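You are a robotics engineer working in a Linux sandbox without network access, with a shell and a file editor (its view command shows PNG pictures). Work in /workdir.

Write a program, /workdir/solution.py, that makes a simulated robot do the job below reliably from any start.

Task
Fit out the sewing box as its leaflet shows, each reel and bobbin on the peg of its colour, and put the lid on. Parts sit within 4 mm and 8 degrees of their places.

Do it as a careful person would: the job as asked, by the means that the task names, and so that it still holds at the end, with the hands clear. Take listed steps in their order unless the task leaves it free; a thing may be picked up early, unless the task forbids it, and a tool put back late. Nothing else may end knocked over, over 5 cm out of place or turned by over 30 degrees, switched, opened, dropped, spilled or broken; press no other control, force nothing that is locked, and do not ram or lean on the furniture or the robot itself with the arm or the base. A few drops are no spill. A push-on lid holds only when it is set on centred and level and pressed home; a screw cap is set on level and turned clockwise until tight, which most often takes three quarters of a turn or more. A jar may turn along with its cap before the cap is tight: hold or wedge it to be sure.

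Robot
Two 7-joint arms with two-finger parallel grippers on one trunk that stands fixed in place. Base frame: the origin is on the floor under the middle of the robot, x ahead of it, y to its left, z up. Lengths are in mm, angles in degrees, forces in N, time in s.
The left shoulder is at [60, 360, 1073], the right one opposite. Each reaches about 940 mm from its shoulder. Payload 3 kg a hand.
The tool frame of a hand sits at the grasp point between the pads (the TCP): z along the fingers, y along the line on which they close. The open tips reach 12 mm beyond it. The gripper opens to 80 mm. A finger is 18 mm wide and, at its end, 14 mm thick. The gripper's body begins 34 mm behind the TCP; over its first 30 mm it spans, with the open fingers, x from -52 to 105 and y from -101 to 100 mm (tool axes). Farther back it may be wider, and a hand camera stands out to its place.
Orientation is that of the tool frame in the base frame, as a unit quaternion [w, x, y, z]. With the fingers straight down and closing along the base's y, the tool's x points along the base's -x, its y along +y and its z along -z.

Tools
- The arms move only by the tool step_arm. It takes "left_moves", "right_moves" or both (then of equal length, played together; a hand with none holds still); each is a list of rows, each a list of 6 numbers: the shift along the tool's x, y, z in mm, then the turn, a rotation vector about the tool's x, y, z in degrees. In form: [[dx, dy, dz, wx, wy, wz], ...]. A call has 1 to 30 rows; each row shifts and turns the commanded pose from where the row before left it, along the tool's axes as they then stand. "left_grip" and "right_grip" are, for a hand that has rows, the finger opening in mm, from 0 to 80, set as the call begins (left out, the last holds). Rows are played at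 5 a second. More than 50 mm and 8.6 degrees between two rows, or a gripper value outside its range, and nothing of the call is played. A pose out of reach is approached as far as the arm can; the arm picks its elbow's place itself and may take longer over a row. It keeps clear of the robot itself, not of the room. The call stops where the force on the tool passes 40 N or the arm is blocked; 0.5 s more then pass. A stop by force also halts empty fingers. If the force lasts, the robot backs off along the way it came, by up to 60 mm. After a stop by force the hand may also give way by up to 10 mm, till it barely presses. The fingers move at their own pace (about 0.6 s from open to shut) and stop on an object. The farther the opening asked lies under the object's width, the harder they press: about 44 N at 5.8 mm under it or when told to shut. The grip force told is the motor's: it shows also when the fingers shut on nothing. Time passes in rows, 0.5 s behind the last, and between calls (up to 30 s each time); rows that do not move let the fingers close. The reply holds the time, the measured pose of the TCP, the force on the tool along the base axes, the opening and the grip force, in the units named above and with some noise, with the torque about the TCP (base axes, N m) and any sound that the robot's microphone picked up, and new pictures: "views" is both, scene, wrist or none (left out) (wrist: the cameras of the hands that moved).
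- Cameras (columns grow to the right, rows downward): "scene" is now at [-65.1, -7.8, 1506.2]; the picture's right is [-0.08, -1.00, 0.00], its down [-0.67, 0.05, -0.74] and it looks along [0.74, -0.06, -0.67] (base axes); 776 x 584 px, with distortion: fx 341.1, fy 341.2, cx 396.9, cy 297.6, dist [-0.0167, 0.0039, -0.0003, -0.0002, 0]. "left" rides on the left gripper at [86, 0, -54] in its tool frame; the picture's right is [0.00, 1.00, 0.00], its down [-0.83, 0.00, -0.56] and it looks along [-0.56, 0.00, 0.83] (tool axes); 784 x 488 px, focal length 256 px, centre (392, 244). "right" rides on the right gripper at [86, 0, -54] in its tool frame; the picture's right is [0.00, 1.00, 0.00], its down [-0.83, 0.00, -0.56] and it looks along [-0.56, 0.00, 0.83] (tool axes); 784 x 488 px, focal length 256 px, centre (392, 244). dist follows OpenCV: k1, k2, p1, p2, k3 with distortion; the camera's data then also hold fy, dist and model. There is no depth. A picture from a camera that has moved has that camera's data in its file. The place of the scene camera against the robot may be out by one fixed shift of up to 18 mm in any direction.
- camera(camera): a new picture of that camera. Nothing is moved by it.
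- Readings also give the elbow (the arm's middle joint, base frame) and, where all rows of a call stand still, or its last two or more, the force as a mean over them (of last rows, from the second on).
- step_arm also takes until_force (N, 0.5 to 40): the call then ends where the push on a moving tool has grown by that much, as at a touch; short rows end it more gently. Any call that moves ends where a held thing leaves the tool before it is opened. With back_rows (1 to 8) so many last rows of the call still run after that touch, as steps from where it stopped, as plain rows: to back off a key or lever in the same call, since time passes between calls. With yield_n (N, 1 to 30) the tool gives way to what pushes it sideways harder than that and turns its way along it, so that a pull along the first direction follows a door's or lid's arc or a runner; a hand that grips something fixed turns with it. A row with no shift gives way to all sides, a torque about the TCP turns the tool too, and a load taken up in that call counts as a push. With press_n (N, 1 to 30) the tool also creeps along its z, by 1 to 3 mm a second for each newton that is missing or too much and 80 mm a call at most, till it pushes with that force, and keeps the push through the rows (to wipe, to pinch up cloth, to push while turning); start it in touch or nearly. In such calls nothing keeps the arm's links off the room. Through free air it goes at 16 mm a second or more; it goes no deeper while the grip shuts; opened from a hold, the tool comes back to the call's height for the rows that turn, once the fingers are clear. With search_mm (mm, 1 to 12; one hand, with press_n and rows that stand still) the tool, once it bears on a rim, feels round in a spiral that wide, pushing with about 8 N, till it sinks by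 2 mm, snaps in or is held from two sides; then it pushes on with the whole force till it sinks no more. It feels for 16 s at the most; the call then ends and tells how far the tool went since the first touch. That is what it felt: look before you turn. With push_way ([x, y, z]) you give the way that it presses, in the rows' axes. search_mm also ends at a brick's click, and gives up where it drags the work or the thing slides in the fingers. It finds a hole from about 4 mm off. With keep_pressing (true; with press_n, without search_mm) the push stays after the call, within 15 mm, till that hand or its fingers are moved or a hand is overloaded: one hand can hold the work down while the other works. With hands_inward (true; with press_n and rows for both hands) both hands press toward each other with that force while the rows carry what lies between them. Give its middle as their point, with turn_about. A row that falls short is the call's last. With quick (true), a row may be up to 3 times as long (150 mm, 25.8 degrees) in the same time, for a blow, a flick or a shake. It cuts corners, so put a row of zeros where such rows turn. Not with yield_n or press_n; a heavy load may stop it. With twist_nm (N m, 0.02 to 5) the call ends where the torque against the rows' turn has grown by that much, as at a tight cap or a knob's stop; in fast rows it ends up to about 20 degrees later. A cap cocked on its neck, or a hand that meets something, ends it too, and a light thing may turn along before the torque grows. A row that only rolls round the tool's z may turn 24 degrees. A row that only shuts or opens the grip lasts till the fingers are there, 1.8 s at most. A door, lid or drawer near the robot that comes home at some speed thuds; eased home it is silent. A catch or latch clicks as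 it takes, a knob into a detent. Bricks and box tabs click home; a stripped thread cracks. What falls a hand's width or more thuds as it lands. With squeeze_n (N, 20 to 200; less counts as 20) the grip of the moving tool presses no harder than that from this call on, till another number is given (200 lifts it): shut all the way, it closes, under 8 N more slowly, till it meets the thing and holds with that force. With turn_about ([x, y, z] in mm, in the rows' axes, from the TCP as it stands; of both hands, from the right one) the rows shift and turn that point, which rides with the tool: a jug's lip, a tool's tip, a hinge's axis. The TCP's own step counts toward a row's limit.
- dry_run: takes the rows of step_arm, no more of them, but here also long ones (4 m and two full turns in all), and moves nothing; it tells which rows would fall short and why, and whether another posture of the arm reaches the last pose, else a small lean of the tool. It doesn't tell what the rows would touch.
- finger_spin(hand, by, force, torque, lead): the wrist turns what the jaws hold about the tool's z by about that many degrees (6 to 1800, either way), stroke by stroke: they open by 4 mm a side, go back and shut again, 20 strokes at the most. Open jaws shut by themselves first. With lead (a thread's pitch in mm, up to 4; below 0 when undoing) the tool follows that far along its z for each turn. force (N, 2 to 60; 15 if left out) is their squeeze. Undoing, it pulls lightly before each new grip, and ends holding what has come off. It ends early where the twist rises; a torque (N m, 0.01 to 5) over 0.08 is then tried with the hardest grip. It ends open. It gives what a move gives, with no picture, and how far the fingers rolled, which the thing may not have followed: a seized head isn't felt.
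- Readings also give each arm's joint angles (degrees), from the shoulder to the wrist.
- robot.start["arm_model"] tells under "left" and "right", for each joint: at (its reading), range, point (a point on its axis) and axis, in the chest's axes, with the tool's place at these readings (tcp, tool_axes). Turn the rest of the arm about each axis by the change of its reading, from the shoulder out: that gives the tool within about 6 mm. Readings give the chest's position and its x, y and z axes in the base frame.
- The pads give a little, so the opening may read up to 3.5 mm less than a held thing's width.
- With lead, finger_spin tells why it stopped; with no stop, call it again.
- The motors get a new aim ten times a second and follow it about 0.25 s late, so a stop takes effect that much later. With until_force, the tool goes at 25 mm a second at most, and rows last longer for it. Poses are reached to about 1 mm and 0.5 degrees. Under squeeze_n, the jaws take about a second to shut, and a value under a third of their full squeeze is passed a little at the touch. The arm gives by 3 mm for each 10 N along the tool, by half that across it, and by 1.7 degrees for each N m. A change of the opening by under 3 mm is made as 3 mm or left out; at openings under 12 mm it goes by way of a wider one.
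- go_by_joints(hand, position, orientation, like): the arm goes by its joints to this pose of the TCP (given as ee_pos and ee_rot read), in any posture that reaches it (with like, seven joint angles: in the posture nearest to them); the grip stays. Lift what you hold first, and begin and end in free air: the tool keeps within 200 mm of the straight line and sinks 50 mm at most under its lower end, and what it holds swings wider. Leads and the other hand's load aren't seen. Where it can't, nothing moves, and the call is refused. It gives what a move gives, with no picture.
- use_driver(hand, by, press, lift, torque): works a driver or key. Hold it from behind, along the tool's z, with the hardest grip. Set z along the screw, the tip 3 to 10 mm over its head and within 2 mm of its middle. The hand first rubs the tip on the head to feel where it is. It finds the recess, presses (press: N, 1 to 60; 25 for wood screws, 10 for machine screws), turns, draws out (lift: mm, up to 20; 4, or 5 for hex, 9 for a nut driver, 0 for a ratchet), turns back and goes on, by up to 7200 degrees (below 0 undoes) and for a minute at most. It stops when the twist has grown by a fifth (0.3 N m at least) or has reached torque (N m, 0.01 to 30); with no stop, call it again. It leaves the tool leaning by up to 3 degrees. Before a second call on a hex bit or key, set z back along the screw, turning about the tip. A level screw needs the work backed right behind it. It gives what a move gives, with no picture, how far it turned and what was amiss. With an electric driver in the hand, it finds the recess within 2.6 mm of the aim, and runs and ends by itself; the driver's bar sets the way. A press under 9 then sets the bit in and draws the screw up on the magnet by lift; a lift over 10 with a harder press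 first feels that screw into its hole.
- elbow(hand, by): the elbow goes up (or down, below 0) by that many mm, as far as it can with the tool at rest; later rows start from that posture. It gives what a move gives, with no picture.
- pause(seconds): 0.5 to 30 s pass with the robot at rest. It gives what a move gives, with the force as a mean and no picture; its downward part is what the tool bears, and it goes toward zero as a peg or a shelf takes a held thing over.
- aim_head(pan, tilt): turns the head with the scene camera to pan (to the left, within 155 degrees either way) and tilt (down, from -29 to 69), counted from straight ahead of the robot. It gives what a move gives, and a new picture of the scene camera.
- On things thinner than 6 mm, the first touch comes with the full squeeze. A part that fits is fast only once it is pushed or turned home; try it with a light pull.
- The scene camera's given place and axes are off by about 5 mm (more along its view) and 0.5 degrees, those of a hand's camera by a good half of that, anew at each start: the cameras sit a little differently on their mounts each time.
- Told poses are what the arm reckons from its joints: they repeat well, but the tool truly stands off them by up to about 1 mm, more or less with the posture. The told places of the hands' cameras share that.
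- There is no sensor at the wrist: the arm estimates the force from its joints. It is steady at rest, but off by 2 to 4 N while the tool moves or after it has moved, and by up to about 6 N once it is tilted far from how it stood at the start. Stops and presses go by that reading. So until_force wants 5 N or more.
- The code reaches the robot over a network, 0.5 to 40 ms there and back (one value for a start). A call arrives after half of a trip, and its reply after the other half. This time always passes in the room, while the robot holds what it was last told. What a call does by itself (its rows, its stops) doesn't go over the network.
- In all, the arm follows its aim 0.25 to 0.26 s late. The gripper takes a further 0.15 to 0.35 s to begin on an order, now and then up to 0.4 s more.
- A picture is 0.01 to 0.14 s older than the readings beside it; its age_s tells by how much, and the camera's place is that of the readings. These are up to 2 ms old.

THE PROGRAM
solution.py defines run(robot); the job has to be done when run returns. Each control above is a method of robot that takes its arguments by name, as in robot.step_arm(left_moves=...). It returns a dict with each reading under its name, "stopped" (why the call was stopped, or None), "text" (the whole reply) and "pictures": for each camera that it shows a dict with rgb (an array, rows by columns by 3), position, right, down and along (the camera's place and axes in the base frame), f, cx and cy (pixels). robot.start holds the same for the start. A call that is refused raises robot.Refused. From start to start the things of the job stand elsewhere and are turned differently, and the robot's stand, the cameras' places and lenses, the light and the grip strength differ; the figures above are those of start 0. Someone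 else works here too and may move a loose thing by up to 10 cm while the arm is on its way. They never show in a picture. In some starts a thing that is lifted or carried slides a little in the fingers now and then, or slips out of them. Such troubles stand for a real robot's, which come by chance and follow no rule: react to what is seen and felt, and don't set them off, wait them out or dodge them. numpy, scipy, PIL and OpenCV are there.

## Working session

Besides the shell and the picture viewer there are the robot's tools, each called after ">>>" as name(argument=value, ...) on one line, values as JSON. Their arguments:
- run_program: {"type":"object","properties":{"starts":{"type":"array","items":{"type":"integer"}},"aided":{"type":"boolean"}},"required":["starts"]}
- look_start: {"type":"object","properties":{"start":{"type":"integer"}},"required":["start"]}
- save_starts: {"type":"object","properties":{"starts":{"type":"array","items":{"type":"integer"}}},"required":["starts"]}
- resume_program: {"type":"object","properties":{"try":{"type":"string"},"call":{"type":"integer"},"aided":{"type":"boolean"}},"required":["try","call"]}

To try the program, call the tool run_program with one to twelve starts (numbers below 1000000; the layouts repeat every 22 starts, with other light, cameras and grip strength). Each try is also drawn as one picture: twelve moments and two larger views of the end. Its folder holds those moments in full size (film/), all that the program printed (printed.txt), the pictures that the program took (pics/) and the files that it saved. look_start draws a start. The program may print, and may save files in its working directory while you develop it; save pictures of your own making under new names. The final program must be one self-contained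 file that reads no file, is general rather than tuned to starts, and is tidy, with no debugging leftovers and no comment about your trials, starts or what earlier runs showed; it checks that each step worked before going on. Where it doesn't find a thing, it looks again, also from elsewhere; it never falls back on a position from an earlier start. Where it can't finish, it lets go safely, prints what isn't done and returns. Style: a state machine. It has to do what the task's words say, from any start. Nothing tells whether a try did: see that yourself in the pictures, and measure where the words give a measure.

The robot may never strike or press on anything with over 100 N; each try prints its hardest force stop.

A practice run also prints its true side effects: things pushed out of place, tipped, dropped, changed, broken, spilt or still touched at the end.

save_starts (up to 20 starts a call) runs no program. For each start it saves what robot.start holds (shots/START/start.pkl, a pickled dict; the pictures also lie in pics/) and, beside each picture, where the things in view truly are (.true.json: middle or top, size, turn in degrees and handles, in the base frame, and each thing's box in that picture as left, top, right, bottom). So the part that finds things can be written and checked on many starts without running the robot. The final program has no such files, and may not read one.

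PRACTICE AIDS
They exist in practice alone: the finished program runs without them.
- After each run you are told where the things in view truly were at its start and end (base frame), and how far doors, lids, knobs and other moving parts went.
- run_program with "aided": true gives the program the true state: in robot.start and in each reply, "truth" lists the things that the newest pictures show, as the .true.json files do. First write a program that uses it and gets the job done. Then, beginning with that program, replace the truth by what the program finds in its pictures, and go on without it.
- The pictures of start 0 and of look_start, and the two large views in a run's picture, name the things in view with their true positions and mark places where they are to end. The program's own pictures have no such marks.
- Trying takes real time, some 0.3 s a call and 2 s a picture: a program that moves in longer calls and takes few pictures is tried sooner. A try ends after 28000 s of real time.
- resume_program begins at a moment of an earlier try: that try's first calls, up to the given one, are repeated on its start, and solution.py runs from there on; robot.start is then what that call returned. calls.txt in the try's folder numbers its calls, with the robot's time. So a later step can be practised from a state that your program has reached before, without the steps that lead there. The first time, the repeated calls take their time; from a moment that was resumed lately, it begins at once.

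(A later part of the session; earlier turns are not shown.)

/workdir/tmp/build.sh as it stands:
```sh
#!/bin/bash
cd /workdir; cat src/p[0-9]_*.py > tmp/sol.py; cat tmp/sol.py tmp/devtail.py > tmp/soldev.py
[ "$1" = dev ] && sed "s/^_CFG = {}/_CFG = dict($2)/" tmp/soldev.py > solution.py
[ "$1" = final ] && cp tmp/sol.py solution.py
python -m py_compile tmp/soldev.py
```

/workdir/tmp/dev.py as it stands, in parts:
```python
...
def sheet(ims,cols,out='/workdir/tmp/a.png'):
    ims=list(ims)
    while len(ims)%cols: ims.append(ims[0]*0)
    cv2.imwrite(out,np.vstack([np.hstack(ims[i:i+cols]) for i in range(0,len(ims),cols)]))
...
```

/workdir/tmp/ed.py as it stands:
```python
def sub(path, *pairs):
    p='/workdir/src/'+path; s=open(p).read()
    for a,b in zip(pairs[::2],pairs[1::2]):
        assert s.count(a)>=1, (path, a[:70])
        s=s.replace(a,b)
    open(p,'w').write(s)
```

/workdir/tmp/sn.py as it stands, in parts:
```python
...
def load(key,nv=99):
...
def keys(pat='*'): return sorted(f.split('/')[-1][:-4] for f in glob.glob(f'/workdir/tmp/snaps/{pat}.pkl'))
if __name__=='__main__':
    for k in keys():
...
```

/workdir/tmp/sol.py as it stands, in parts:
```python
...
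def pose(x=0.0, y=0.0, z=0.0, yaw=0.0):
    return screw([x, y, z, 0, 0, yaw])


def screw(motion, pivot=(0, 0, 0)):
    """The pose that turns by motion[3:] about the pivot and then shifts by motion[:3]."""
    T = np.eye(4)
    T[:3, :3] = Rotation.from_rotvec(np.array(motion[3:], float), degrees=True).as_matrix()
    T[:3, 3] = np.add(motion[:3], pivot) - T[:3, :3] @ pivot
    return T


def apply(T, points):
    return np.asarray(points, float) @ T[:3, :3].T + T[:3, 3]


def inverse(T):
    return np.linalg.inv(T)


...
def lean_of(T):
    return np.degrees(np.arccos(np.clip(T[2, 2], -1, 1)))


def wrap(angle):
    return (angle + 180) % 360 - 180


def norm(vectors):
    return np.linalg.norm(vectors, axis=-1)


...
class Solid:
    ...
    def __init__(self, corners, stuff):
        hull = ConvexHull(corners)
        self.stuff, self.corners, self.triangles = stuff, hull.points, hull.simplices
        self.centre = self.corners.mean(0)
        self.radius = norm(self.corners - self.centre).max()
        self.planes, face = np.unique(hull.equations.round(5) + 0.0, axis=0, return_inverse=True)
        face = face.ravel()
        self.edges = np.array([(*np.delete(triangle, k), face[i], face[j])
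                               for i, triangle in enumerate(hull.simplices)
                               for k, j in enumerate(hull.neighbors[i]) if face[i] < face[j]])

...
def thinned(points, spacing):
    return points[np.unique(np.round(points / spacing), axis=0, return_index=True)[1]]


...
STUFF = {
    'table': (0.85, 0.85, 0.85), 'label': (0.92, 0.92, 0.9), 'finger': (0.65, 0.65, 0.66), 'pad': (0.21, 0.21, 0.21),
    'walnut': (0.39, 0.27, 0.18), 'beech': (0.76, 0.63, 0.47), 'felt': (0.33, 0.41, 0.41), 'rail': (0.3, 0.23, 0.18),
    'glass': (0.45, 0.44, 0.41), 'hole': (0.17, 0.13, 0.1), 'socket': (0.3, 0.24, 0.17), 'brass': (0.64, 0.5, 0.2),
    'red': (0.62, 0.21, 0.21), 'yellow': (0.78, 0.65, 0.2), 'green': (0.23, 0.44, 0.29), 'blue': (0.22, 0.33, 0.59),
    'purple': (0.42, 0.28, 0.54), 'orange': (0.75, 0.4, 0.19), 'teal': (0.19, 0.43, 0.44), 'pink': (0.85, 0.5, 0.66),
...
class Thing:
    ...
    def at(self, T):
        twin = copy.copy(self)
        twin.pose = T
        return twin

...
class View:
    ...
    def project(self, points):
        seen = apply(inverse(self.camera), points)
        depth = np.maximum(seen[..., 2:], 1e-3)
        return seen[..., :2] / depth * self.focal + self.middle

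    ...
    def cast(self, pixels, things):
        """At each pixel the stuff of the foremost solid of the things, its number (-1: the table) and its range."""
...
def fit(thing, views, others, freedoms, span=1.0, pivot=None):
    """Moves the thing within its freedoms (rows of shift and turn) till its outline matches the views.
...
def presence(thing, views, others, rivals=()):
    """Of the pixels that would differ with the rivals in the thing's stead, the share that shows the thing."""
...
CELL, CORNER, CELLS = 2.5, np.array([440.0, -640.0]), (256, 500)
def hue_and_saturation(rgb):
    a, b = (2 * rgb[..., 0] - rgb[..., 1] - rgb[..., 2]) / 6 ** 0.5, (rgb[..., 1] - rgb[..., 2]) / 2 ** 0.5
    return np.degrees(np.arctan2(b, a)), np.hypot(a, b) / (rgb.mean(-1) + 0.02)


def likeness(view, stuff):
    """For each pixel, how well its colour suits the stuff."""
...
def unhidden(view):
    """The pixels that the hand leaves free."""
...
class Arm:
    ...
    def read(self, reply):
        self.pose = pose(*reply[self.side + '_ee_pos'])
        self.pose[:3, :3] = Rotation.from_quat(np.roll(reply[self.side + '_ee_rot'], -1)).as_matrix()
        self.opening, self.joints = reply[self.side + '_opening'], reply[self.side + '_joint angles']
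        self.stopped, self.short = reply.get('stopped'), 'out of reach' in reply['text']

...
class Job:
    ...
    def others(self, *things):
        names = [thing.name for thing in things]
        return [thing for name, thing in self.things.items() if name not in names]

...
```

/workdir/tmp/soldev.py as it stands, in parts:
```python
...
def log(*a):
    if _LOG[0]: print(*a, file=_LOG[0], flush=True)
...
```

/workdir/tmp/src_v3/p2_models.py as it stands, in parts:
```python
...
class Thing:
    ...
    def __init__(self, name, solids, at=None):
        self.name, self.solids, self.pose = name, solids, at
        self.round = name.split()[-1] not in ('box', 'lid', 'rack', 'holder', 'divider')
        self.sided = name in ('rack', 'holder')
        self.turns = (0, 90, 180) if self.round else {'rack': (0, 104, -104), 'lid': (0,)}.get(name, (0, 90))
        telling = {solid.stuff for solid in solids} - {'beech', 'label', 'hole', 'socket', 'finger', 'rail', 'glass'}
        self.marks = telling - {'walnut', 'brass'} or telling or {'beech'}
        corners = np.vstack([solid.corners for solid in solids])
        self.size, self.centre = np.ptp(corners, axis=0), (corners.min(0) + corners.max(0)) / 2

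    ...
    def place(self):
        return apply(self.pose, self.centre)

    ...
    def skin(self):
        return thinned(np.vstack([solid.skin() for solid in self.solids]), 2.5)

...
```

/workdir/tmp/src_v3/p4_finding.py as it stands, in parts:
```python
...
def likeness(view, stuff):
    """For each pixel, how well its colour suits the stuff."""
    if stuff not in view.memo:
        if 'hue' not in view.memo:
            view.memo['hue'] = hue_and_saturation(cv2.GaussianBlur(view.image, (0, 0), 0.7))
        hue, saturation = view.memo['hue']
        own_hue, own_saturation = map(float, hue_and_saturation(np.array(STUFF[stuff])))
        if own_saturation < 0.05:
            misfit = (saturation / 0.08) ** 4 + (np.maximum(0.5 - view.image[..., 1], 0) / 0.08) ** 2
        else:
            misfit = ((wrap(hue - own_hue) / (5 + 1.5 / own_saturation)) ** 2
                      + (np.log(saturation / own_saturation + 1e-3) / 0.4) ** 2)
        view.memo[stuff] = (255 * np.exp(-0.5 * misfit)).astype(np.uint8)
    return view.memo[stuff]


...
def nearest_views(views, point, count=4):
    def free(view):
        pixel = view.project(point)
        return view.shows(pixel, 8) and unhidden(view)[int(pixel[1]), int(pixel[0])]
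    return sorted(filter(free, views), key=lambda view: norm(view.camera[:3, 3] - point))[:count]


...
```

```bash
cd /workdir/tmp; cat > sv.py <<'EOF'
from sn import *
def crop(v,c,half_mm,size=250):
    c=np.array(c,float); px=v.project(c); half=half_mm*v.focal/max(apply(inverse(v.camera),c)[2],60)
    S=size/(2*half); g=np.mgrid[:size,:size][::-1].transpose(1,2,0); uv=(px-(g-size/2)/S).astype('f4')
    im=cv2.remap(v.image,uv[...,0],uv[...,1],cv2.INTER_CUBIC)
    return np.ascontiguousarray((255*np.clip(im/1.25,0,1)**.8).astype('u1')[...,::-1]),(lambda P:(px-v.project(P))*S+size/2)
if __name__=='__main__':
    ims=[]
    for k in sys.argv[1:]:
        job,views,t,S=load(k,3); c=t['centre'] if t else job.part.at(S['found']).place
        for v in views[:2]:
            im,_=crop(v,c,max(50,job.part.size.max()*.65)); cv2.putText(im,k[4:]+' '+S['name'][:9],(3,14),0,.45,(0,0,255),1); ims.append(im)
    sheet(ims,6)
EOF
python sv.py 021_59_151 021_60_283 021_60_340 021_60_535 021_60_584 021_60_694 021_60_715 021_61_326 021_61_486 021_62_609 021_62_782 018_55_278
```

```text
(no output)
```

View /workdir/tmp/a.png

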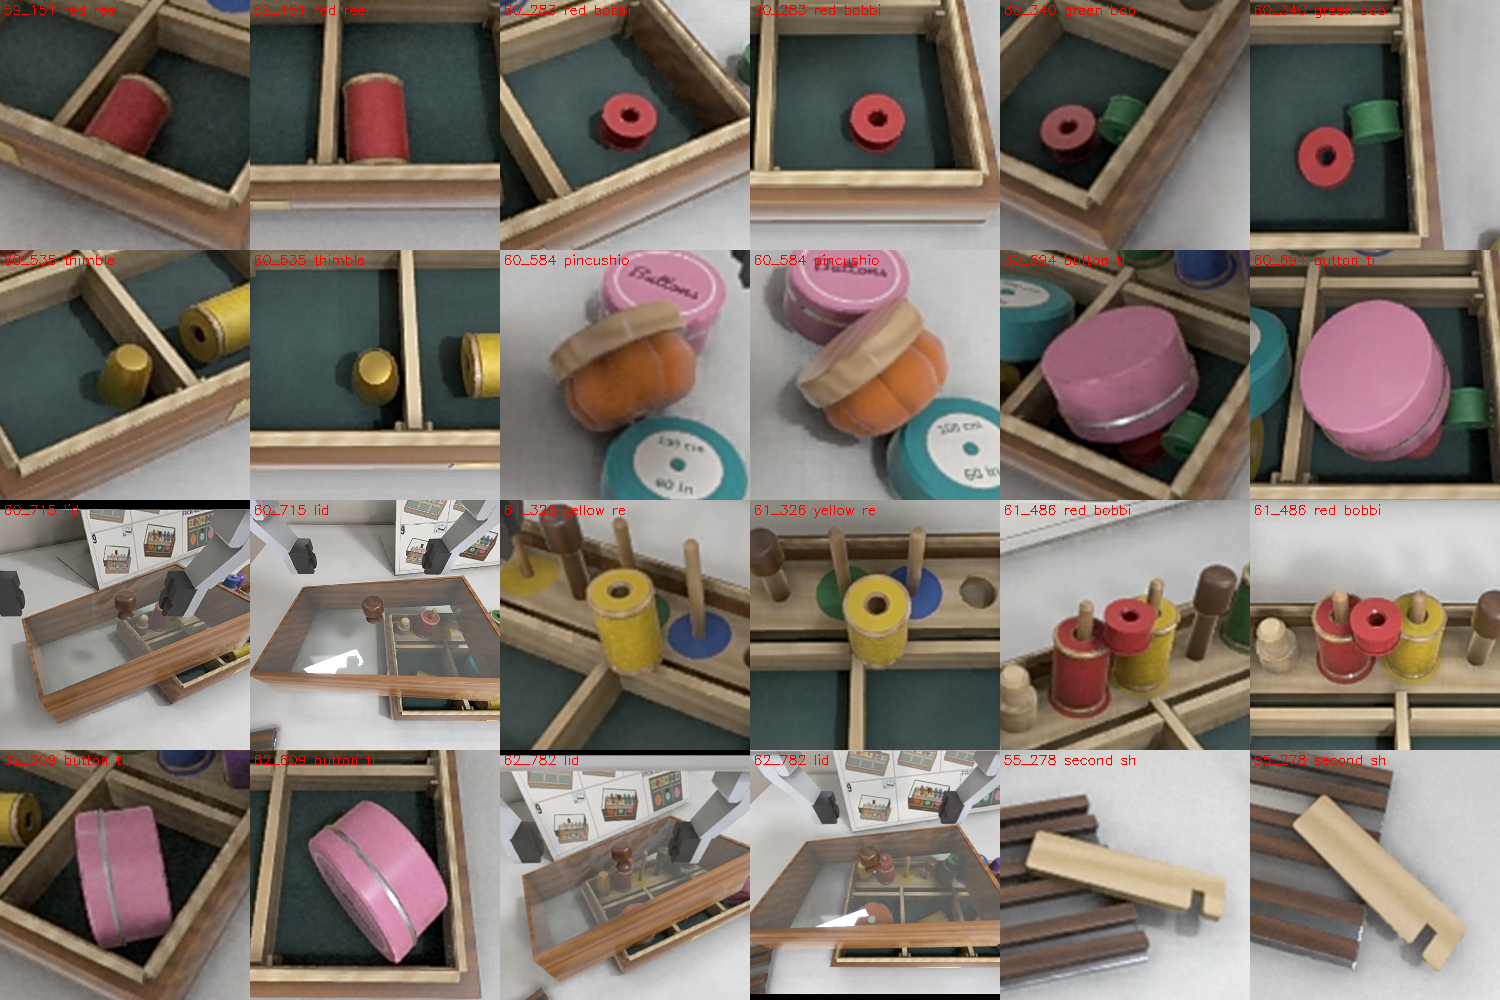

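```bash
cd /workdir/tmp; cp -r ../src src_v4; cat > nf.py <<'EOF'
from sn import *
LAYERS = np.arange(-2, 112, 3.5)

def warp(view, image, height):
    """The picture as it falls on the level plane at this height."""
    lens = np.array([[view.focal, 0, view.middle[0]], [0, view.focal, view.middle[1]], [0, 0, 1]])
    plane = inverse(view.camera)[:3] @ [[0, CELL, CORNER[0]], [CELL, 0, CORNER[1]], [0, 0, height], [0, 0, 1]]
    return cv2.warpPerspective(image, lens @ plane, CELLS[::-1], flags=cv2.WARP_INVERSE_MAP + cv2.INTER_LINEAR)

def colourful(stuffs):
    return [stuff for stuff in stuffs if hue_and_saturation(np.array(STUFF[stuff]))[1] > 0.2 and np.mean(STUFF[stuff]) > 0.2]

def clues(view, thing, others):
    """For each pixel: whether it speaks for or against the lost thing, and how far the eye gets there."""
    pixels = np.mgrid[:view.size[1]:2, :view.size[0]:2][::-1].reshape(2, -1).T + 0.5
    known, _, reach = (values.reshape(view.size[::-1] // 2).repeat(2, 0).repeat(2, 1) for values in view.cast(pixels, [view.hand, *others]))
    like = np.max([likeness(view, stuff) for stuff in colourful({solid.stuff for solid in thing.solids})], axis=0)
    explained = np.zeros_like(like)
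    for stuff in colourful(set(known[::2, ::2].flat)):
        explained = np.maximum(explained, likeness(view, stuff) * cv2.dilate((known == stuff).astype(np.uint8), np.ones((7, 7))))
    vote = np.where(like < TH, -NEG, explained < 0.3 * like)
    return np.dstack([vote, np.minimum(reach, 2000) * (unhidden(view) > 0)]).astype(np.float32)
TH=8; NEG=1.5

def evidence(thing, views, others, table):
    """For the room over the table, layer by layer, how much the views speak for the lost thing being there."""
    total, weights = np.zeros((2, len(LAYERS), *CELLS), np.float32)
    x, y = (CORNER[:, None, None] + CELL * np.indices(CELLS)).astype(np.float32)
    for view in views:
        image, (ex, ey, ez) = clues(view, thing, others), view.camera[:3, 3].tolist()
        for k, height in enumerate((table + LAYERS).tolist()):
            vote, reach = cv2.split(warp(view, image, height))
            distance = np.sqrt((x - ex) ** 2 + (y - ey) ** 2 + (height - ez) ** 2)
            weight = (distance < reach + 3) * (250 / distance) ** 2
            total[k] += weight * vote
            weights[k] += weight
    volume = total / (weights + 1)
    volume[0] = -1
    for corners in (apply(other.pose, solid.corners) for other in others for solid in other.solids):
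        outline = cv2.convexHull(np.rint((corners[:, 1::-1] - CORNER[::-1]) / CELL * 16).astype(np.int32))
        for k in np.flatnonzero((corners[:, 2].min() < table + LAYERS) & (table + LAYERS < corners[:, 2].max() - 1)):
            cv2.fillConvexPoly(volume[k], outline, -0.5, shift=4)
    return volume

if __name__=='__main__':
    ims=[]
    for k in sys.argv[1:]:
        job,views,t,S=load(k,3); c=t['centre'] if t else job.part.at(S['found']).place
        from sv import crop
        t0=time.time(); vol=evidence(job.part,views,job.others(job.part),job.table); print(k,time.time()-t0,vol.max())
        half=max(50,job.part.size.max()*.65)
        for v in views[1:2]:
            im,_=crop(v,c,half); cv2.putText(im,k[4:]+' '+S['name'][:9],(3,14),0,.45,(0,0,255),1); ims.append(im)
            e=clues(v,job.part,job.others(job.part))[...,0]; v.image=np.dstack([e<0,e>0,e==0]).astype('f4'); ims.append(crop(v,c,half)[0])
        m=cv2.getRectSubPix(vol.max(0),(int(half*2/CELL),)*2,tuple(((np.array(c[:2])-CORNER)/CELL)[::-1]))[::-1,::-1]
        ims.append(cv2.cvtColor(cv2.resize((np.clip(m,0,1)*255).astype('u1'),(250,250),interpolation=0),cv2.COLOR_GRAY2BGR))
    sheet(ims,6)
EOF
python nf.py 021_59_151 021_60_283 021_60_535 021_60_584 021_61_486 021_62_782 018_55_278 018_53_043
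```

```text
021_59_151 0.5484864711761475 0.86116785
021_60_283 0.49047136306762695 0.80439293
021_60_535 0.5000569820404053 0.820363
021_60_584 0.501274585723877 0.8394142
021_61_486 0.5484631061553955 0.81515926
021_62_782 0.4876589775085449 0.9140373
018_55_278 0.4432363510131836 0.88643986
018_53_043 0.48773837089538574 0.88750035
```

View /workdir/tmp/a.png

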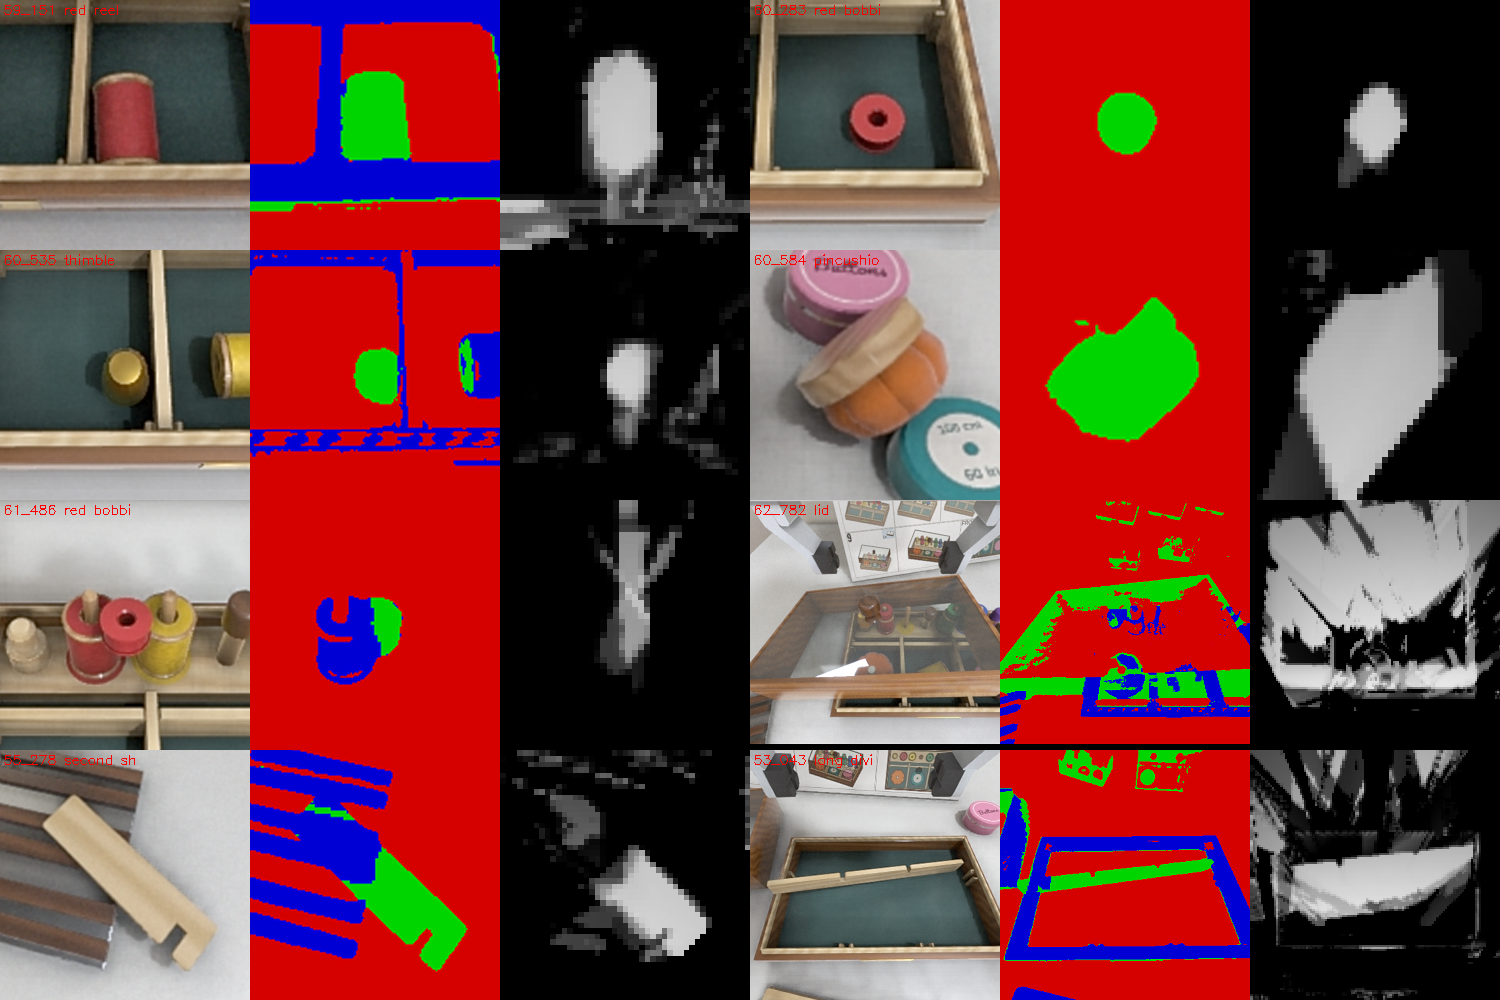

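```bash
cd /workdir/tmp; cat > e2.py <<'EOF'
from ed import sub
sub('p2_models.py', '''        self.turns = (0, 90, 180) if self.round else {'rack': (0, 104, -104), 'lid': (0,)}.get(name, (0, 90))
''', '''        self.turns = (0, 90, 180) if self.round else {'rack': (0, 104, -104), 'lid': (0,)}.get(name, (0, 90, -90, 180))
''', '''        self.stuff, self.corners, self.triangles = stuff, hull.points, hull.simplices
''', '''        self.stuff, self.corners, self.triangles, self.volume = stuff, hull.points, hull.simplices, hull.volume
''')
sub('p4_finding.py', '''        own_hue, own_saturation = map(float, hue_and_saturation(np.array(STUFF[stuff])))
        if own_saturation < 0.05:
            misfit = (saturation / 0.08) ** 4 + (np.maximum(0.5 - view.image[..., 1], 0) / 0.08) ** 2
        else:
            misfit = ((wrap(hue - own_hue) / (5 + 1.5 / own_saturation)) ** 2
                      + (np.log(saturation / own_saturation + 1e-3) / 0.4) ** 2)
''', '''        own_hue, own_saturation = map(float, hue_and_saturation(np.array(STUFF[stuff])))
        misfit = ((wrap(hue - own_hue) / (5 + 1.5 / own_saturation)) ** 2
                  + (np.log(saturation / own_saturation + 1e-3) / 0.4) ** 2
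                  + (np.maximum(view.image.mean(-1) / sum(STUFF[stuff]) - 0.5, 0) / 0.13) ** 2)
''')
EOF
python e2.py; ./build.sh; python - <<'EOF'
import re
s=open('/workdir/tmp/nf.py').read()
s=s[:s.index("if __name__")]
s=s.replace("def clues(view, thing, others):","def clues(view, stuffs, others):").replace("for stuff in colourful({solid.stuff for solid in thing.solids})]","for stuff in stuffs]")
s=s.replace("def evidence(thing, views,","def evidence(stuffs, views,").replace("clues(view, thing, others)","clues(view, stuffs, others)")
s+='''
def hunches(thing, views, others, table):
    """Poses, turned any way, in which the bulk of the thing fills room that the views speak for."""
    dice = np.random.default_rng(0)
    volumes = collections.Counter()
    for solid in thing.solids:
        volumes[solid.stuff] += solid.volume
    stuffs = [stuff for stuff in colourful(volumes) if volumes[stuff] > 0.2 * volumes.total()]
    bulk = np.vstack([solid.centre + 0.85 * (solid.skin() - solid.centre) for solid in thing.solids if solid.stuff in stuffs])
    bulk = dice.choice(thinned(bulk, 2.5), 160) - thing.centre
    volume = ndimage.gaussian_filter(evidence(stuffs, views, others, table), 0.6)
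    origin, pitch = np.r_[CORNER, table + LAYERS[0]], np.array([CELL, CELL, LAYERS[1] - LAYERS[0]])

    def merit(turns, places):
        cells = (bulk @ turns.as_matrix().transpose(0, 2, 1) + places[:, None] - origin) / pitch
        filled = ndimage.map_coordinates(volume, np.roll(cells, 1, -1).transpose(2, 0, 1), order=ORDER, cval=-1).mean(1)
        return filled - GRAV * (places[:, 2] - table) - 0.0002 * norm((places - thing.place)[:, :2])

    cells = np.argwhere(volume > 0.3 * volume.max())
    seeds = cells[:, [1, 2, 0]] * pitch + origin
    odds = volume[tuple(cells.T)] ** 2 / (100 + norm((seeds - thing.place)[:, :2])) ** 2 / (15 + seeds[:, 2] - table)
    count = NS
    level = Rotation.from_euler('yz', np.c_[dice.choice(thing.turns, count), dice.uniform(0, 360, count)], degrees=True)
    turns = Rotation.from_rotvec(dice.normal(size=(count, 3)) * dice.choice([0.02, 0.1, 0.4], (count, 1))) * level
    places = dice.choice(seeds, count, p=odds / odds.sum()) - turns.apply(dice.choice(bulk, count))
    best = np.argsort(-merit(turns, places))[:NB]
    turns, places = turns[best], places[best]
    for scale in np.geomspace(6, 1, NI):
        jolts = dice.normal(size=(NB, 16, 6)) * scale * (dice.random((NB, 16, 6)) < 0.5)
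        jolts[:, 0] = 0
        jolts, parents = jolts.reshape(-1, 6), np.arange(NB).repeat(16)
        turns = Rotation.from_rotvec(jolts[:, 3:] * 2 / thing.size.max()) * turns[parents]
        places = places[parents] + jolts[:, :3]
        merits = merit(turns, places)
        best = merits.reshape(NB, 16).argmax(1) + 16 * np.arange(NB)
        turns, places, merits = turns[best], places[best], merits[best]
    for k in np.argsort(-merits):
        yield merits[k], screw([*places[k], *turns[k].as_rotvec(degrees=True)]) @ pose(*-thing.centre)
NS,NB,NI,GRAV,ORDER=4000,60,20,0.002,0

def apart(a, b):
    if a.round:
        return norm(a.place - b.place) + a.size.max() / 2 * min(norm(a.pose[:3, 2] - s * b.pose[:3, 2]) for s in (1, -1))
    return norm(np.sort(a.corners(), axis=0) - np.sort(b.corners(), axis=0)).max()

def flips(thing):
    return [screw([0, 0, 0, *180 * axis], thing.place) @ thing.pose for axis in thing.pose[:3, :3].T]

def score_of(trial, near, others, freedoms):
    return (fit(trial, near, others, freedoms) + presence(trial, near, others)) / 2

def hunt(thing, views, others, table, dbg=0):
    tried, best = [], (0.0, thing)
    for merit, at in hunches(thing, views, others, table):
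        trial = thing.at(at)
        if len(tried) >= 10 or best[0] > 0.9 and len(tried) >= 3:
            break
        if any(apart(trial, other) < 6 for other in tried):
            continue
        tried.append(thing.at(at))
        near = nearest_views(views, trial.place)
        turn = min(400 / thing.size.max(), 12)
        fit(trial, near, others, np.diag([2.5, 2.5, 4, turn, turn, turn]))
        trial.pose = right_way_round(trial, near, others)
        score = score_of(trial, near, others, np.diag([2.5, 2.5, 4, turn, turn, turn]) / 2)
        if dbg: print('   m %.2f'%merit, tried[-1].place.round(), round(lean_of(at)), '>', trial.place.round(), round(lean_of(trial.pose)), '%.2f'%score)
        best = max(best, (score + MW * merit, trial), key=first)
    return best
MW=0.3

def right_way_round(thing, views, others):
    best = thing
    for at in flips(thing)[:1 if thing.round else 3]:
        rival = thing.at(at)
        if thing.name not in ('rack', 'lid') or at[2, 2] > -0.5:
            fit(rival, views, others, np.diag([1, 1, 1, 0.5, 0.5, 0.5]))
            if presence(rival, views, others, [best]) > 0.5:
                best = rival
    return best.pose

if __name__=='__main__':
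    from sv import crop
    K=[k for p in sys.argv[2:] for k in keys(p)]; ims=[]
    for k in K:
        job,views,t,S=load(k,3); t0=time.process_time()
        s,f=hunt(job.part,views,job.others(job.part),job.table,int(sys.argv[1]))
        e=norm(f.place-t['centre']) if t else -1; l=lean_of(f.pose); tl=t and t.get('tilt',0)
        sym=S['name'].split()[-1] in ('reel','bobbin')
        bad=not t or e>3 or min(abs(l-tl),abs(180-l-tl) if sym else 99)>5 or s<0.8
        print('*' if bad else ' ',k,S['name'][:10],'%.2f e%.0f l%.0f/%s %.0fs'%(s,e,l,tl,time.process_time()-t0),flush=True)
'''
open('/workdir/tmp/nf.py','w').write(s)
EOF
export OMP_NUM_THREADS=1; (python nf.py 0 '021_59*' '021_60*' '021_61*' > o1.txt 2>&1 &); timeout 500 python nf.py 0 '021_62_[1-5]*' 021_62_609 021_62_782 '01[56]*' '018_5[3468]*' '018_55_0*' 018_55_147 018_55_278 '018_57_0*' '018_57_1*' 018_57_367 > o2.txt 2>&1; sleep 45; cat o1.txt o2.txt | paste - - 
```

```text
Traceback (most recent call last):	  File "/workdir/tmp/nf.py", line 130, in <module>
  File "/workdir/tmp/nf.py", line 98, in hunt	    for merit, at in hunches(thing, views, others, table):
                     ~~~~~~~^^^^^^^^^^^^^^^^^^^^^^^^^^^^^	  File "/workdir/tmp/nf.py", line 51, in hunches
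AttributeError: 'Solid' object has no attribute 'volume'	Traceback (most recent call last):
  File "/workdir/tmp/nf.py", line 130, in <module>	    s,f=hunt(job.part,views,job.others(job.part),job.table,int(sys.argv[1]))
        ~~~~^^^^^^^^^^^^^^^^^^^^^^^^^^^^^^^^^^^^^^^^^^^^^^^^^^^^^^^^^^^^^^^^	  File "/workdir/tmp/nf.py", line 98, in hunt
    for merit, at in hunches(thing, views, others, table):	                     ~~~~~~~^^^^^^^^^^^^^^^^^^^^^^^^^^^^^
  File "/workdir/tmp/nf.py", line 51, in hunches	    volumes[solid.stuff] += solid.volume
                            ^^^^^^^^^^^^	AttributeError: 'Solid' object has no attribute 'volume'Traceback (most recent call last):
  File "/workdir/tmp/e2.py", line 2, in <module>
    sub('p2_models.py', '''        self.turns = (0, 90, 180) if self.round else {'rack': (0, 104, -104), 'lid': (0,)}.get(name, (0, 90))
    ~~~^^^^^^^^^^^^^^^^^^^^^^^^^^^^^^^^^^^^^^^^^^^^^^^^^^^^^^^^^^^^^^^^^^^^^^^^^^^^^^^^^^^^^^^^^^^^^^^^^^^^^^^^^^^^^^^^^^^^^^^^^^^^^^^^^
    ''', '''        self.turns = (0, 90, 180) if self.round else {'rack': (0, 104, -104), 'lid': (0,)}.get(name, (0, 90, -90, 180))
    ^^^^^^^^^^^^^^^^^^^^^^^^^^^^^^^^^^^^^^^^^^^^^^^^^^^^^^^^^^^^^^^^^^^^^^^^^^^^^^^^^^^^^^^^^^^^^^^^^^^^^^^^^^^^^^^^^^^^^^^^^^^^^^^
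    ''', '''        self.stuff, self.corners, self.triangles = stuff, hull.points, hull.simplices
    ^^^^^^^^^^^^^^^^^^^^^^^^^^^^^^^^^^^^^^^^^^^^^^^^^^^^^^^^^^^^^^^^^^^^^^^^^^^^^^^^^^^^^^^^^^^^^
    ''', '''        self.stuff, self.corners, self.triangles, self.volume = stuff, hull.points, hull.simplices, hull.volume
    ^^^^^^^^^^^^^^^^^^^^^^^^^^^^^^^^^^^^^^^^^^^^^^^^^^^^^^^^^^^^^^^^^^^^^^^^^^^^^^^^^^^^^^^^^^^^^^^^^^^^^^^^^^^^^^^^^^^^^^^
    ''')
    ^^^^
  File "/workdir/tmp/ed.py", line 4, in sub
    assert s.count(a)>=1, (path, a[:70])
           ^^^^^^^^^^^^^
AssertionError: ('p2_models.py', '        self.stuff, self.corners, self.triangles = stuff, hull.points,')
```

```bash
cd /workdir/tmp; cat ed.py; python - <<'EOF'
s=open('e2.py').read()
s=s.replace("""''', '''        self.stuff, self.corners, self.triangles = stuff""","""''')
sub('p1_geometry.py', '''        self.stuff, self.corners, self.triangles = stuff""")
open('e2.py','w').write(s)
EOF
python e2.py && ./build.sh && cat > nfall.sh <<'EOF'
export OMP_NUM_THREADS=1; python ${1:-nf.py} 0 '021_59_[134]*' '021_60*' '021_61*' > o1.txt 2>&1 &
python ${1:-nf.py} 0 '021_62_[1-5]*' 021_62_609 021_62_782 '01[56]*' '018_5[3468]*' '018_55_0*' 018_55_147 018_55_278 '018_57_0*' '018_57_1*' 018_57_367 > o2.txt 2>&1; wait; cat o1.txt o2.txt | grep -c .; cat o1.txt o2.txt | grep -v "^  0" | paste - -
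EOF
timeout 570 bash nfall.sh; grep "^  0" o1.txt o2.txt | awk '{print $(NF-3), $NF}' | tr '\n' ';'
```

```text
def sub(path, *pairs):
    p='/workdir/src/'+path; s=open(p).read()
    for a,b in zip(pairs[::2],pairs[1::2]):
        assert s.count(a)>=1, (path, a[:70])
        s=s.replace(a,b)
    open(p,'w').write(s)
60
* 021_59_370 green reel 0.51 e213 l87/0 3s	* 021_59_409 blue reel 0.56 e3 l41/90 2s
* 021_60_201 green reel 0.55 e293 l89/0 2s	* 021_60_241 blue reel 0.43 e339 l59/0 2s
* 021_60_340 green bobb 0.92 e4 l105/90 2s	* 021_60_535 thimble 0.96 e5 l170/0 2s
* 021_60_553 thimble 0.94 e2 l144/90 2s	* 021_60_661 button tin 1.08 e-1 l179/None 2s
* 021_60_694 button tin 1.13 e-1 l162/None 2s	* 021_60_715 lid 0.87 e-1 l10/None 6s
* 021_61_381 green reel 0.79 e2 l1/0 3s	* 021_61_443 blue reel 0.54 e302 l161/0 2s
* 021_61_486 red bobbin 0.92 e1 l102/0 2s	* 021_61_563 green bobb 1.04 e1 l7/0 2s
* 021_61_620 blue bobbi 0.74 e210 l116/0 3s	* 021_62_258 blue reel 0.58 e6 l25/90 2s
* 021_62_404 blue bobbi 0.93 e3 l112/0 2s	* 021_62_609 button tin 1.02 e-1 l82/None 2s
* 021_62_782 lid 0.76 e-1 l13/None 7s	* 015_28_505 lid 0.88 e-1 l1/None 4s
* 015_28_772 lid 0.87 e-1 l1/None 2s	* 016_43_111 rack 1.07 e-1 l104/None 2s
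* 016_51_087 second sho 0.91 e-1 l14/None 2s	* 018_53_043 long divid 0.91 e6 l162/7 2s
* 018_54_043 long divid 0.89 e185 l163/0 2s	* 018_56_041 long divid 0.93 e4 l11/8 2s
* 018_58_057 long divid 0.92 e7 l172/128 2s	* 018_55_098 first shor 0.88 e185 l136/90 3s
* 018_55_147 first shor 0.95 e72 l94/90 3s	* 018_55_278 second sho 0.90 e89 l177/90 3s
* 018_57_044 long divid 0.93 e5 l24/8 2s	* 018_57_100 first shor 0.93 e113 l4/56 2s
* 018_57_148 second sho 0.91 e84 l167/90 2s	* 018_57_195 second sho 1.01 e63 l173/90 2s
1.15 2s;1.10 2s;1.19 2s;0.93 2s;1.15 3s;1.18 2s;1.17 2s;1.10 2s;1.06 2s;0.86 4s;1.13 2s;1.13 2s;1.12 2s;1.09 1s;1.02 2s;1.08 3s;0.89 3s;1.15 2s;1.18 2s;1.17 2s;1.11 2s;1.15 2s;1.14 2s;1.15 2s;1.15 2s;0.97 4s;
```

```bash
cd /workdir/tmp; cat > nv.py <<'EOF'
from nf import *
ims=[]
for a in sys.argv[1:]:
    k,st=a.split(':'); job,views,t,S=load(k,3); v=views[1]
    e=clues(v,[st],job.others(job.part))[...,0]
    im=(255*np.clip(v.image/1.25,0,1)**.8).astype('u1')[...,::-1].copy()
    m=(im*0.45).astype('u1'); m[e>0]=(0,255,0); m[e==0]=(255,0,0)
    vol=evidence([st],views,job.others(job.part),job.table)
    p=cv2.cvtColor((np.clip(vol.max(0),0,1)*255).astype('u1')[::-1,::-1].copy(),cv2.COLOR_GRAY2BGR)
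    if t: cv2.circle(p,tuple((np.array(CELLS)-(np.array(t['centre'][:2])-CORNER)/CELL)[::-1].astype(int).tolist()),14,(0,0,255))
    ims+=[cv2.resize(x[::-1,::-1] if i<2 else x,(500,280),interpolation=cv2.INTER_AREA) for i,x in enumerate((im,m,p))]
sheet(ims,3)
EOF
python nv.py 021_59_370:green 021_60_241:blue 018_55_147:beech 018_54_043:beech
```

```text
(no output)
```

View /workdir/tmp/a.png

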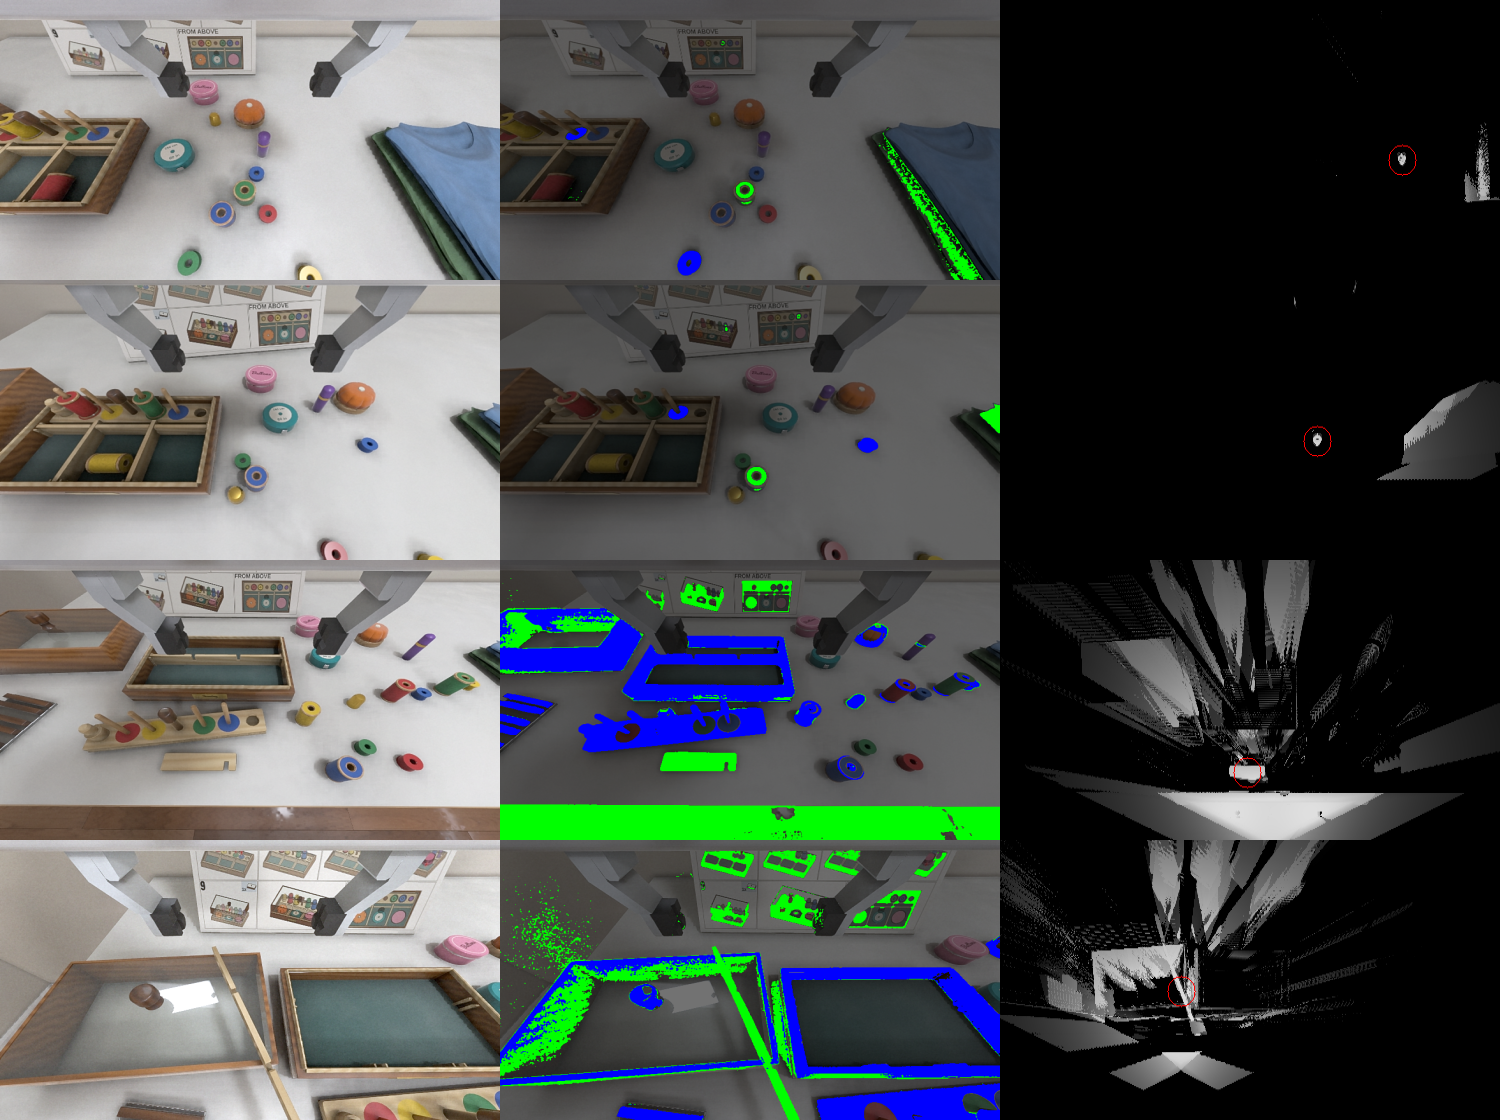

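```bash
cd /workdir/tmp; cp src_v4/p4_finding.py ../src/; ./build.sh; python - <<'EOF'
s=open('/workdir/tmp/nf.py').read()
a=s.index("def clues("); b=s.index("def evidence(")
s=s[:a]+'''def clues(view, stuffs, width, others):
    """For each pixel, whether it speaks for or against a lost thing, and how far the eye gets there.
    Its colours count for nothing where known things account for them, or over areas much wider than it."""
    pixels = np.mgrid[:view.size[1]:2, :view.size[0]:2][::-1].reshape(2, -1).T + 0.5
    known, _, reach = (values.reshape(view.size[::-1] // 2) for values in view.cast(pixels, [view.hand, *others]))
    own = (np.max([likeness(view, stuff)[::2, ::2] for stuff in stuffs], axis=0) > TH).astype(np.uint8)
    hue, saturation = (values[::2, ::2] for values in view.memo['hue'])
    void = cv2.morphologyEx(cv2.dilate(own, np.ones((3, 3))), cv2.MORPH_OPEN, np.ones((int(width) + 3,) * 2)) > 0
    for stuff in colourful(set(known.flat)):
        its_hue, its_saturation = hue_and_saturation(np.array(STUFF[stuff]))
        void |= (ndimage.maximum_filter(known == stuff, 5) & (np.abs(wrap(hue - its_hue)) < 20)
                 & (saturation < 1.6 * its_saturation) & (view.image[::2, ::2].sum(-1) < 1.8 * sum(STUFF[stuff])))
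    layers = np.dstack([np.where(own, ~void, -NEG), np.minimum(reach, 2000) * (unhidden(view)[::2, ::2] > 0)])
    return cv2.warpAffine(layers.astype(np.float32), 2 * np.eye(2, 3), view.size)
TH=15; NEG=1.5

'''+s[b:]
s=s.replace("def evidence(stuffs, views,","def evidence(stuffs, width, views,").replace("clues(view, stuffs, others)","clues(view, stuffs, width, others)").replace("evidence(stuffs, views, others, table), 0.6","evidence(stuffs, np.median(thing.size), views, others, table), 0.6")
s=s.replace("    best = np.argsort(-merit(turns, places))[:NB]\n","""    merits, best = merit(turns, places), []
    for _ in range(NB):
        best.append(merits.argmax())
        merits -= CROWD * (norm(places - places[best[-1]]) < 25)
        merits[best[-1]] = -np.inf
""").replace("NS,NB,","CROWD=0.04\nNS,NB,")
s=s.replace("""        if len(tried) >= 10 or best[0] > 0.9 and len(tried) >= 3:
            break
        if any(apart(trial, other) < 6 for other in tried):
""","""        if len(tried) >= 14:
            break
        if any(apart(trial, other) < 5 for other in tried) or sum(norm(trial.place - other.place) < 25 for other in tried) >= 7:
""")
s=s.replace("""'%.2f'%score)""","""'%.2f p%.2f'%(score,presence(trial,near,others)))""")
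open('/workdir/tmp/nf.py','w').write(s)
EOF
timeout 570 bash nfall.sh; python nf.py 1 021_62_404 021_60_535 021_59_409
```

```text
60
* 021_59_307 yellow ree 0.93 e1 l78/90 2s	* 021_59_409 blue reel 0.59 e2 l23/90 3s
* 021_60_182 yellow ree 0.86 e1 l32/90 3s	* 021_60_241 blue reel 0.48 e368 l79/0 2s
* 021_60_535 thimble 1.00 e5 l19/0 3s	* 021_60_553 thimble 1.06 e2 l39/90 3s
* 021_60_661 button tin 1.09 e-1 l178/None 2s	* 021_60_694 button tin 0.91 e-1 l18/None 2s
* 021_60_715 lid 0.84 e-1 l10/None 6s	* 021_61_381 green reel 0.77 e2 l1/0 4s
* 021_61_443 blue reel 0.51 e443 l82/0 2s	* 021_61_486 red bobbin 1.06 e1 l173/0 3s
* 021_61_563 green bobb 1.06 e3 l146/0 2s	* 021_62_176 yellow ree 0.81 e6 l38/90 3s
* 021_62_609 button tin 1.00 e-1 l82/None 2s	* 021_62_782 lid 0.61 e-1 l8/None 4s
* 015_28_505 lid 0.86 e-1 l1/None 3s	* 015_28_772 lid 0.85 e-1 l1/None 2s
* 016_43_111 rack 1.07 e-1 l104/None 6s	* 016_51_087 second sho 0.95 e-1 l28/None 4s
* 018_54_043 long divid 0.86 e320 l120/0 5s	* 018_58_057 long divid 0.92 e9 l173/128 6s
* 018_55_098 first shor 0.96 e2 l81/90 4s	* 018_55_147 first shor 0.95 e4 l120/90 4s
* 018_55_278 second sho 0.92 e6 l62/90 4s	* 018_57_100 first shor 1.08 e3 l43/56 5s
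* 018_57_148 second sho 1.11 e95 l49/90 4s	
   m 0.57 [ 702. -233.  751.] 102 > [ 702. -233.  750.] 117 0.74 p0.95
   m 0.56 [ 701. -233.  750.] 88 > [ 703. -234.  747.] 106 0.75 p0.96
   m 0.56 [ 701. -233.  751.] 163 > [ 702. -233.  747.] 3 0.99 p0.99
   m 0.55 [ 701. -233.  753.] 87 > [ 702. -233.  747.] 108 0.77 p0.97
   m 0.55 [ 702. -233.  752.] 158 > [ 702. -234.  747.] 4 0.99 p0.99
   m 0.13 [ 623. -485.  792.] 83 > [ 623. -485.  792.] 97 0.50 p1.00
   m 0.13 [ 625. -486.  790.] 49 > [ 625. -485.  789.] 49 0.50 p1.00
   m 0.13 [ 627. -498.  783.] 84 > [ 627. -498.  782.] 84 0.58 p1.00
   m 0.13 [ 623. -476.  795.] 146 > [ 622. -476.  793.] 149 0.58 p1.00
   m 0.13 [ 626. -487.  790.] 147 > [ 626. -487.  790.] 147 0.50 p1.00
   m 0.13 [ 623. -482.  794.] 176 > [ 623. -482.  794.] 176 0.50 p1.00
   m 0.13 [ 625. -496.  786.] 107 > [ 625. -496.  786.] 107 0.50 p1.00
   m 0.13 [ 620. -466.  801.] 95 > [ 621. -466.  801.] 86 0.54 p1.00
   m 0.13 [ 620. -467.  801.] 93 > [ 619. -467.  801.] 95 0.54 p1.00
  021_62_404 blue bobbi 1.16 e1 l3/0 2s
   m 0.60 [727.  42. 764.] 16 > [727.  41. 764.] 19 0.82 p0.96
   m 0.58 [729.  41. 760.] 156 > [729.  41. 761.] 155 0.73 p0.93
   m 0.57 [729.  41. 762.] 3 > [728.  42. 759.] 177 0.73 p0.94
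   m 0.55 [727.  41. 758.] 174 > [727.  41. 760.] 175 0.74 p0.94
   m 0.43 [730.  45. 758.] 143 > [729.  41. 760.] 150 0.70 p0.93
   m -0.14 [722. -24. 782.] 104 > [716. -26. 778.] 98 0.34 p0.46
   m -0.26 [729.  -1. 775.] 74 > [728.  -1. 772.] 76 0.26 p0.25
   m -0.34 [1035. -100.  793.] 96 > [1035. -101.  795.] 98 0.51 p0.72
   m -0.37 [1027.  -92.  791.] 155 > [1027.  -94.  797.] 156 0.49 p0.66
   m -0.39 [722. -37. 755.] 140 > [721. -37. 754.] 140 0.24 p0.35
   m -0.57 [706.  45. 831.] 150 > [705.  44. 835.] 148 0.28 p0.29
* 021_60_535 thimble 1.00 e5 l19/0 3s
   m 0.56 [ 751. -182.  765.] 19 > [ 753. -184.  764.] 32 0.38 p0.55
   m 0.54 [ 751. -182.  766.] 28 > [ 751. -179.  761.] 40 0.40 p0.57
   m 0.53 [ 750. -182.  769.] 153 > [ 749. -180.  772.] 33 0.35 p0.53
   m 0.53 [ 751. -183.  765.] 17 > [ 753. -181.  758.] 23 0.43 p0.62
   m 0.52 [ 749. -183.  768.] 168 > [ 749. -180.  771.] 16 0.37 p0.55
   m 0.43 [ 751. -184.  763.] 144 > [ 750. -182.  765.] 23 0.40 p0.59
   m 0.04 [ 706. -501.  822.] 53 > [ 706. -501.  824.] 57 0.35 p0.67
   m 0.04 [ 705. -498.  822.] 54 > [ 705. -499.  825.] 58 0.37 p0.71
   m 0.04 [ 706. -508.  818.] 107 > [ 705. -508.  819.] 72 0.33 p0.62
   m 0.03 [ 708. -506.  819.] 66 > [ 708. -506.  819.] 70 0.38 p0.71
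   m 0.03 [ 706. -512.  816.] 72 > [ 706. -512.  816.] 72 0.32 p0.61
   m 0.03 [ 704. -504.  819.] 94 > [ 704. -505.  822.] 80 0.35 p0.67
   m 0.03 [ 709. -504.  822.] 111 > [ 709. -503.  819.] 70 0.37 p0.66
   m 0.03 [ 707. -530.  810.] 118 > [ 707. -530.  810.] 62 0.33 p0.64
* 021_59_409 blue reel 0.59 e2 l23/90 5s
```

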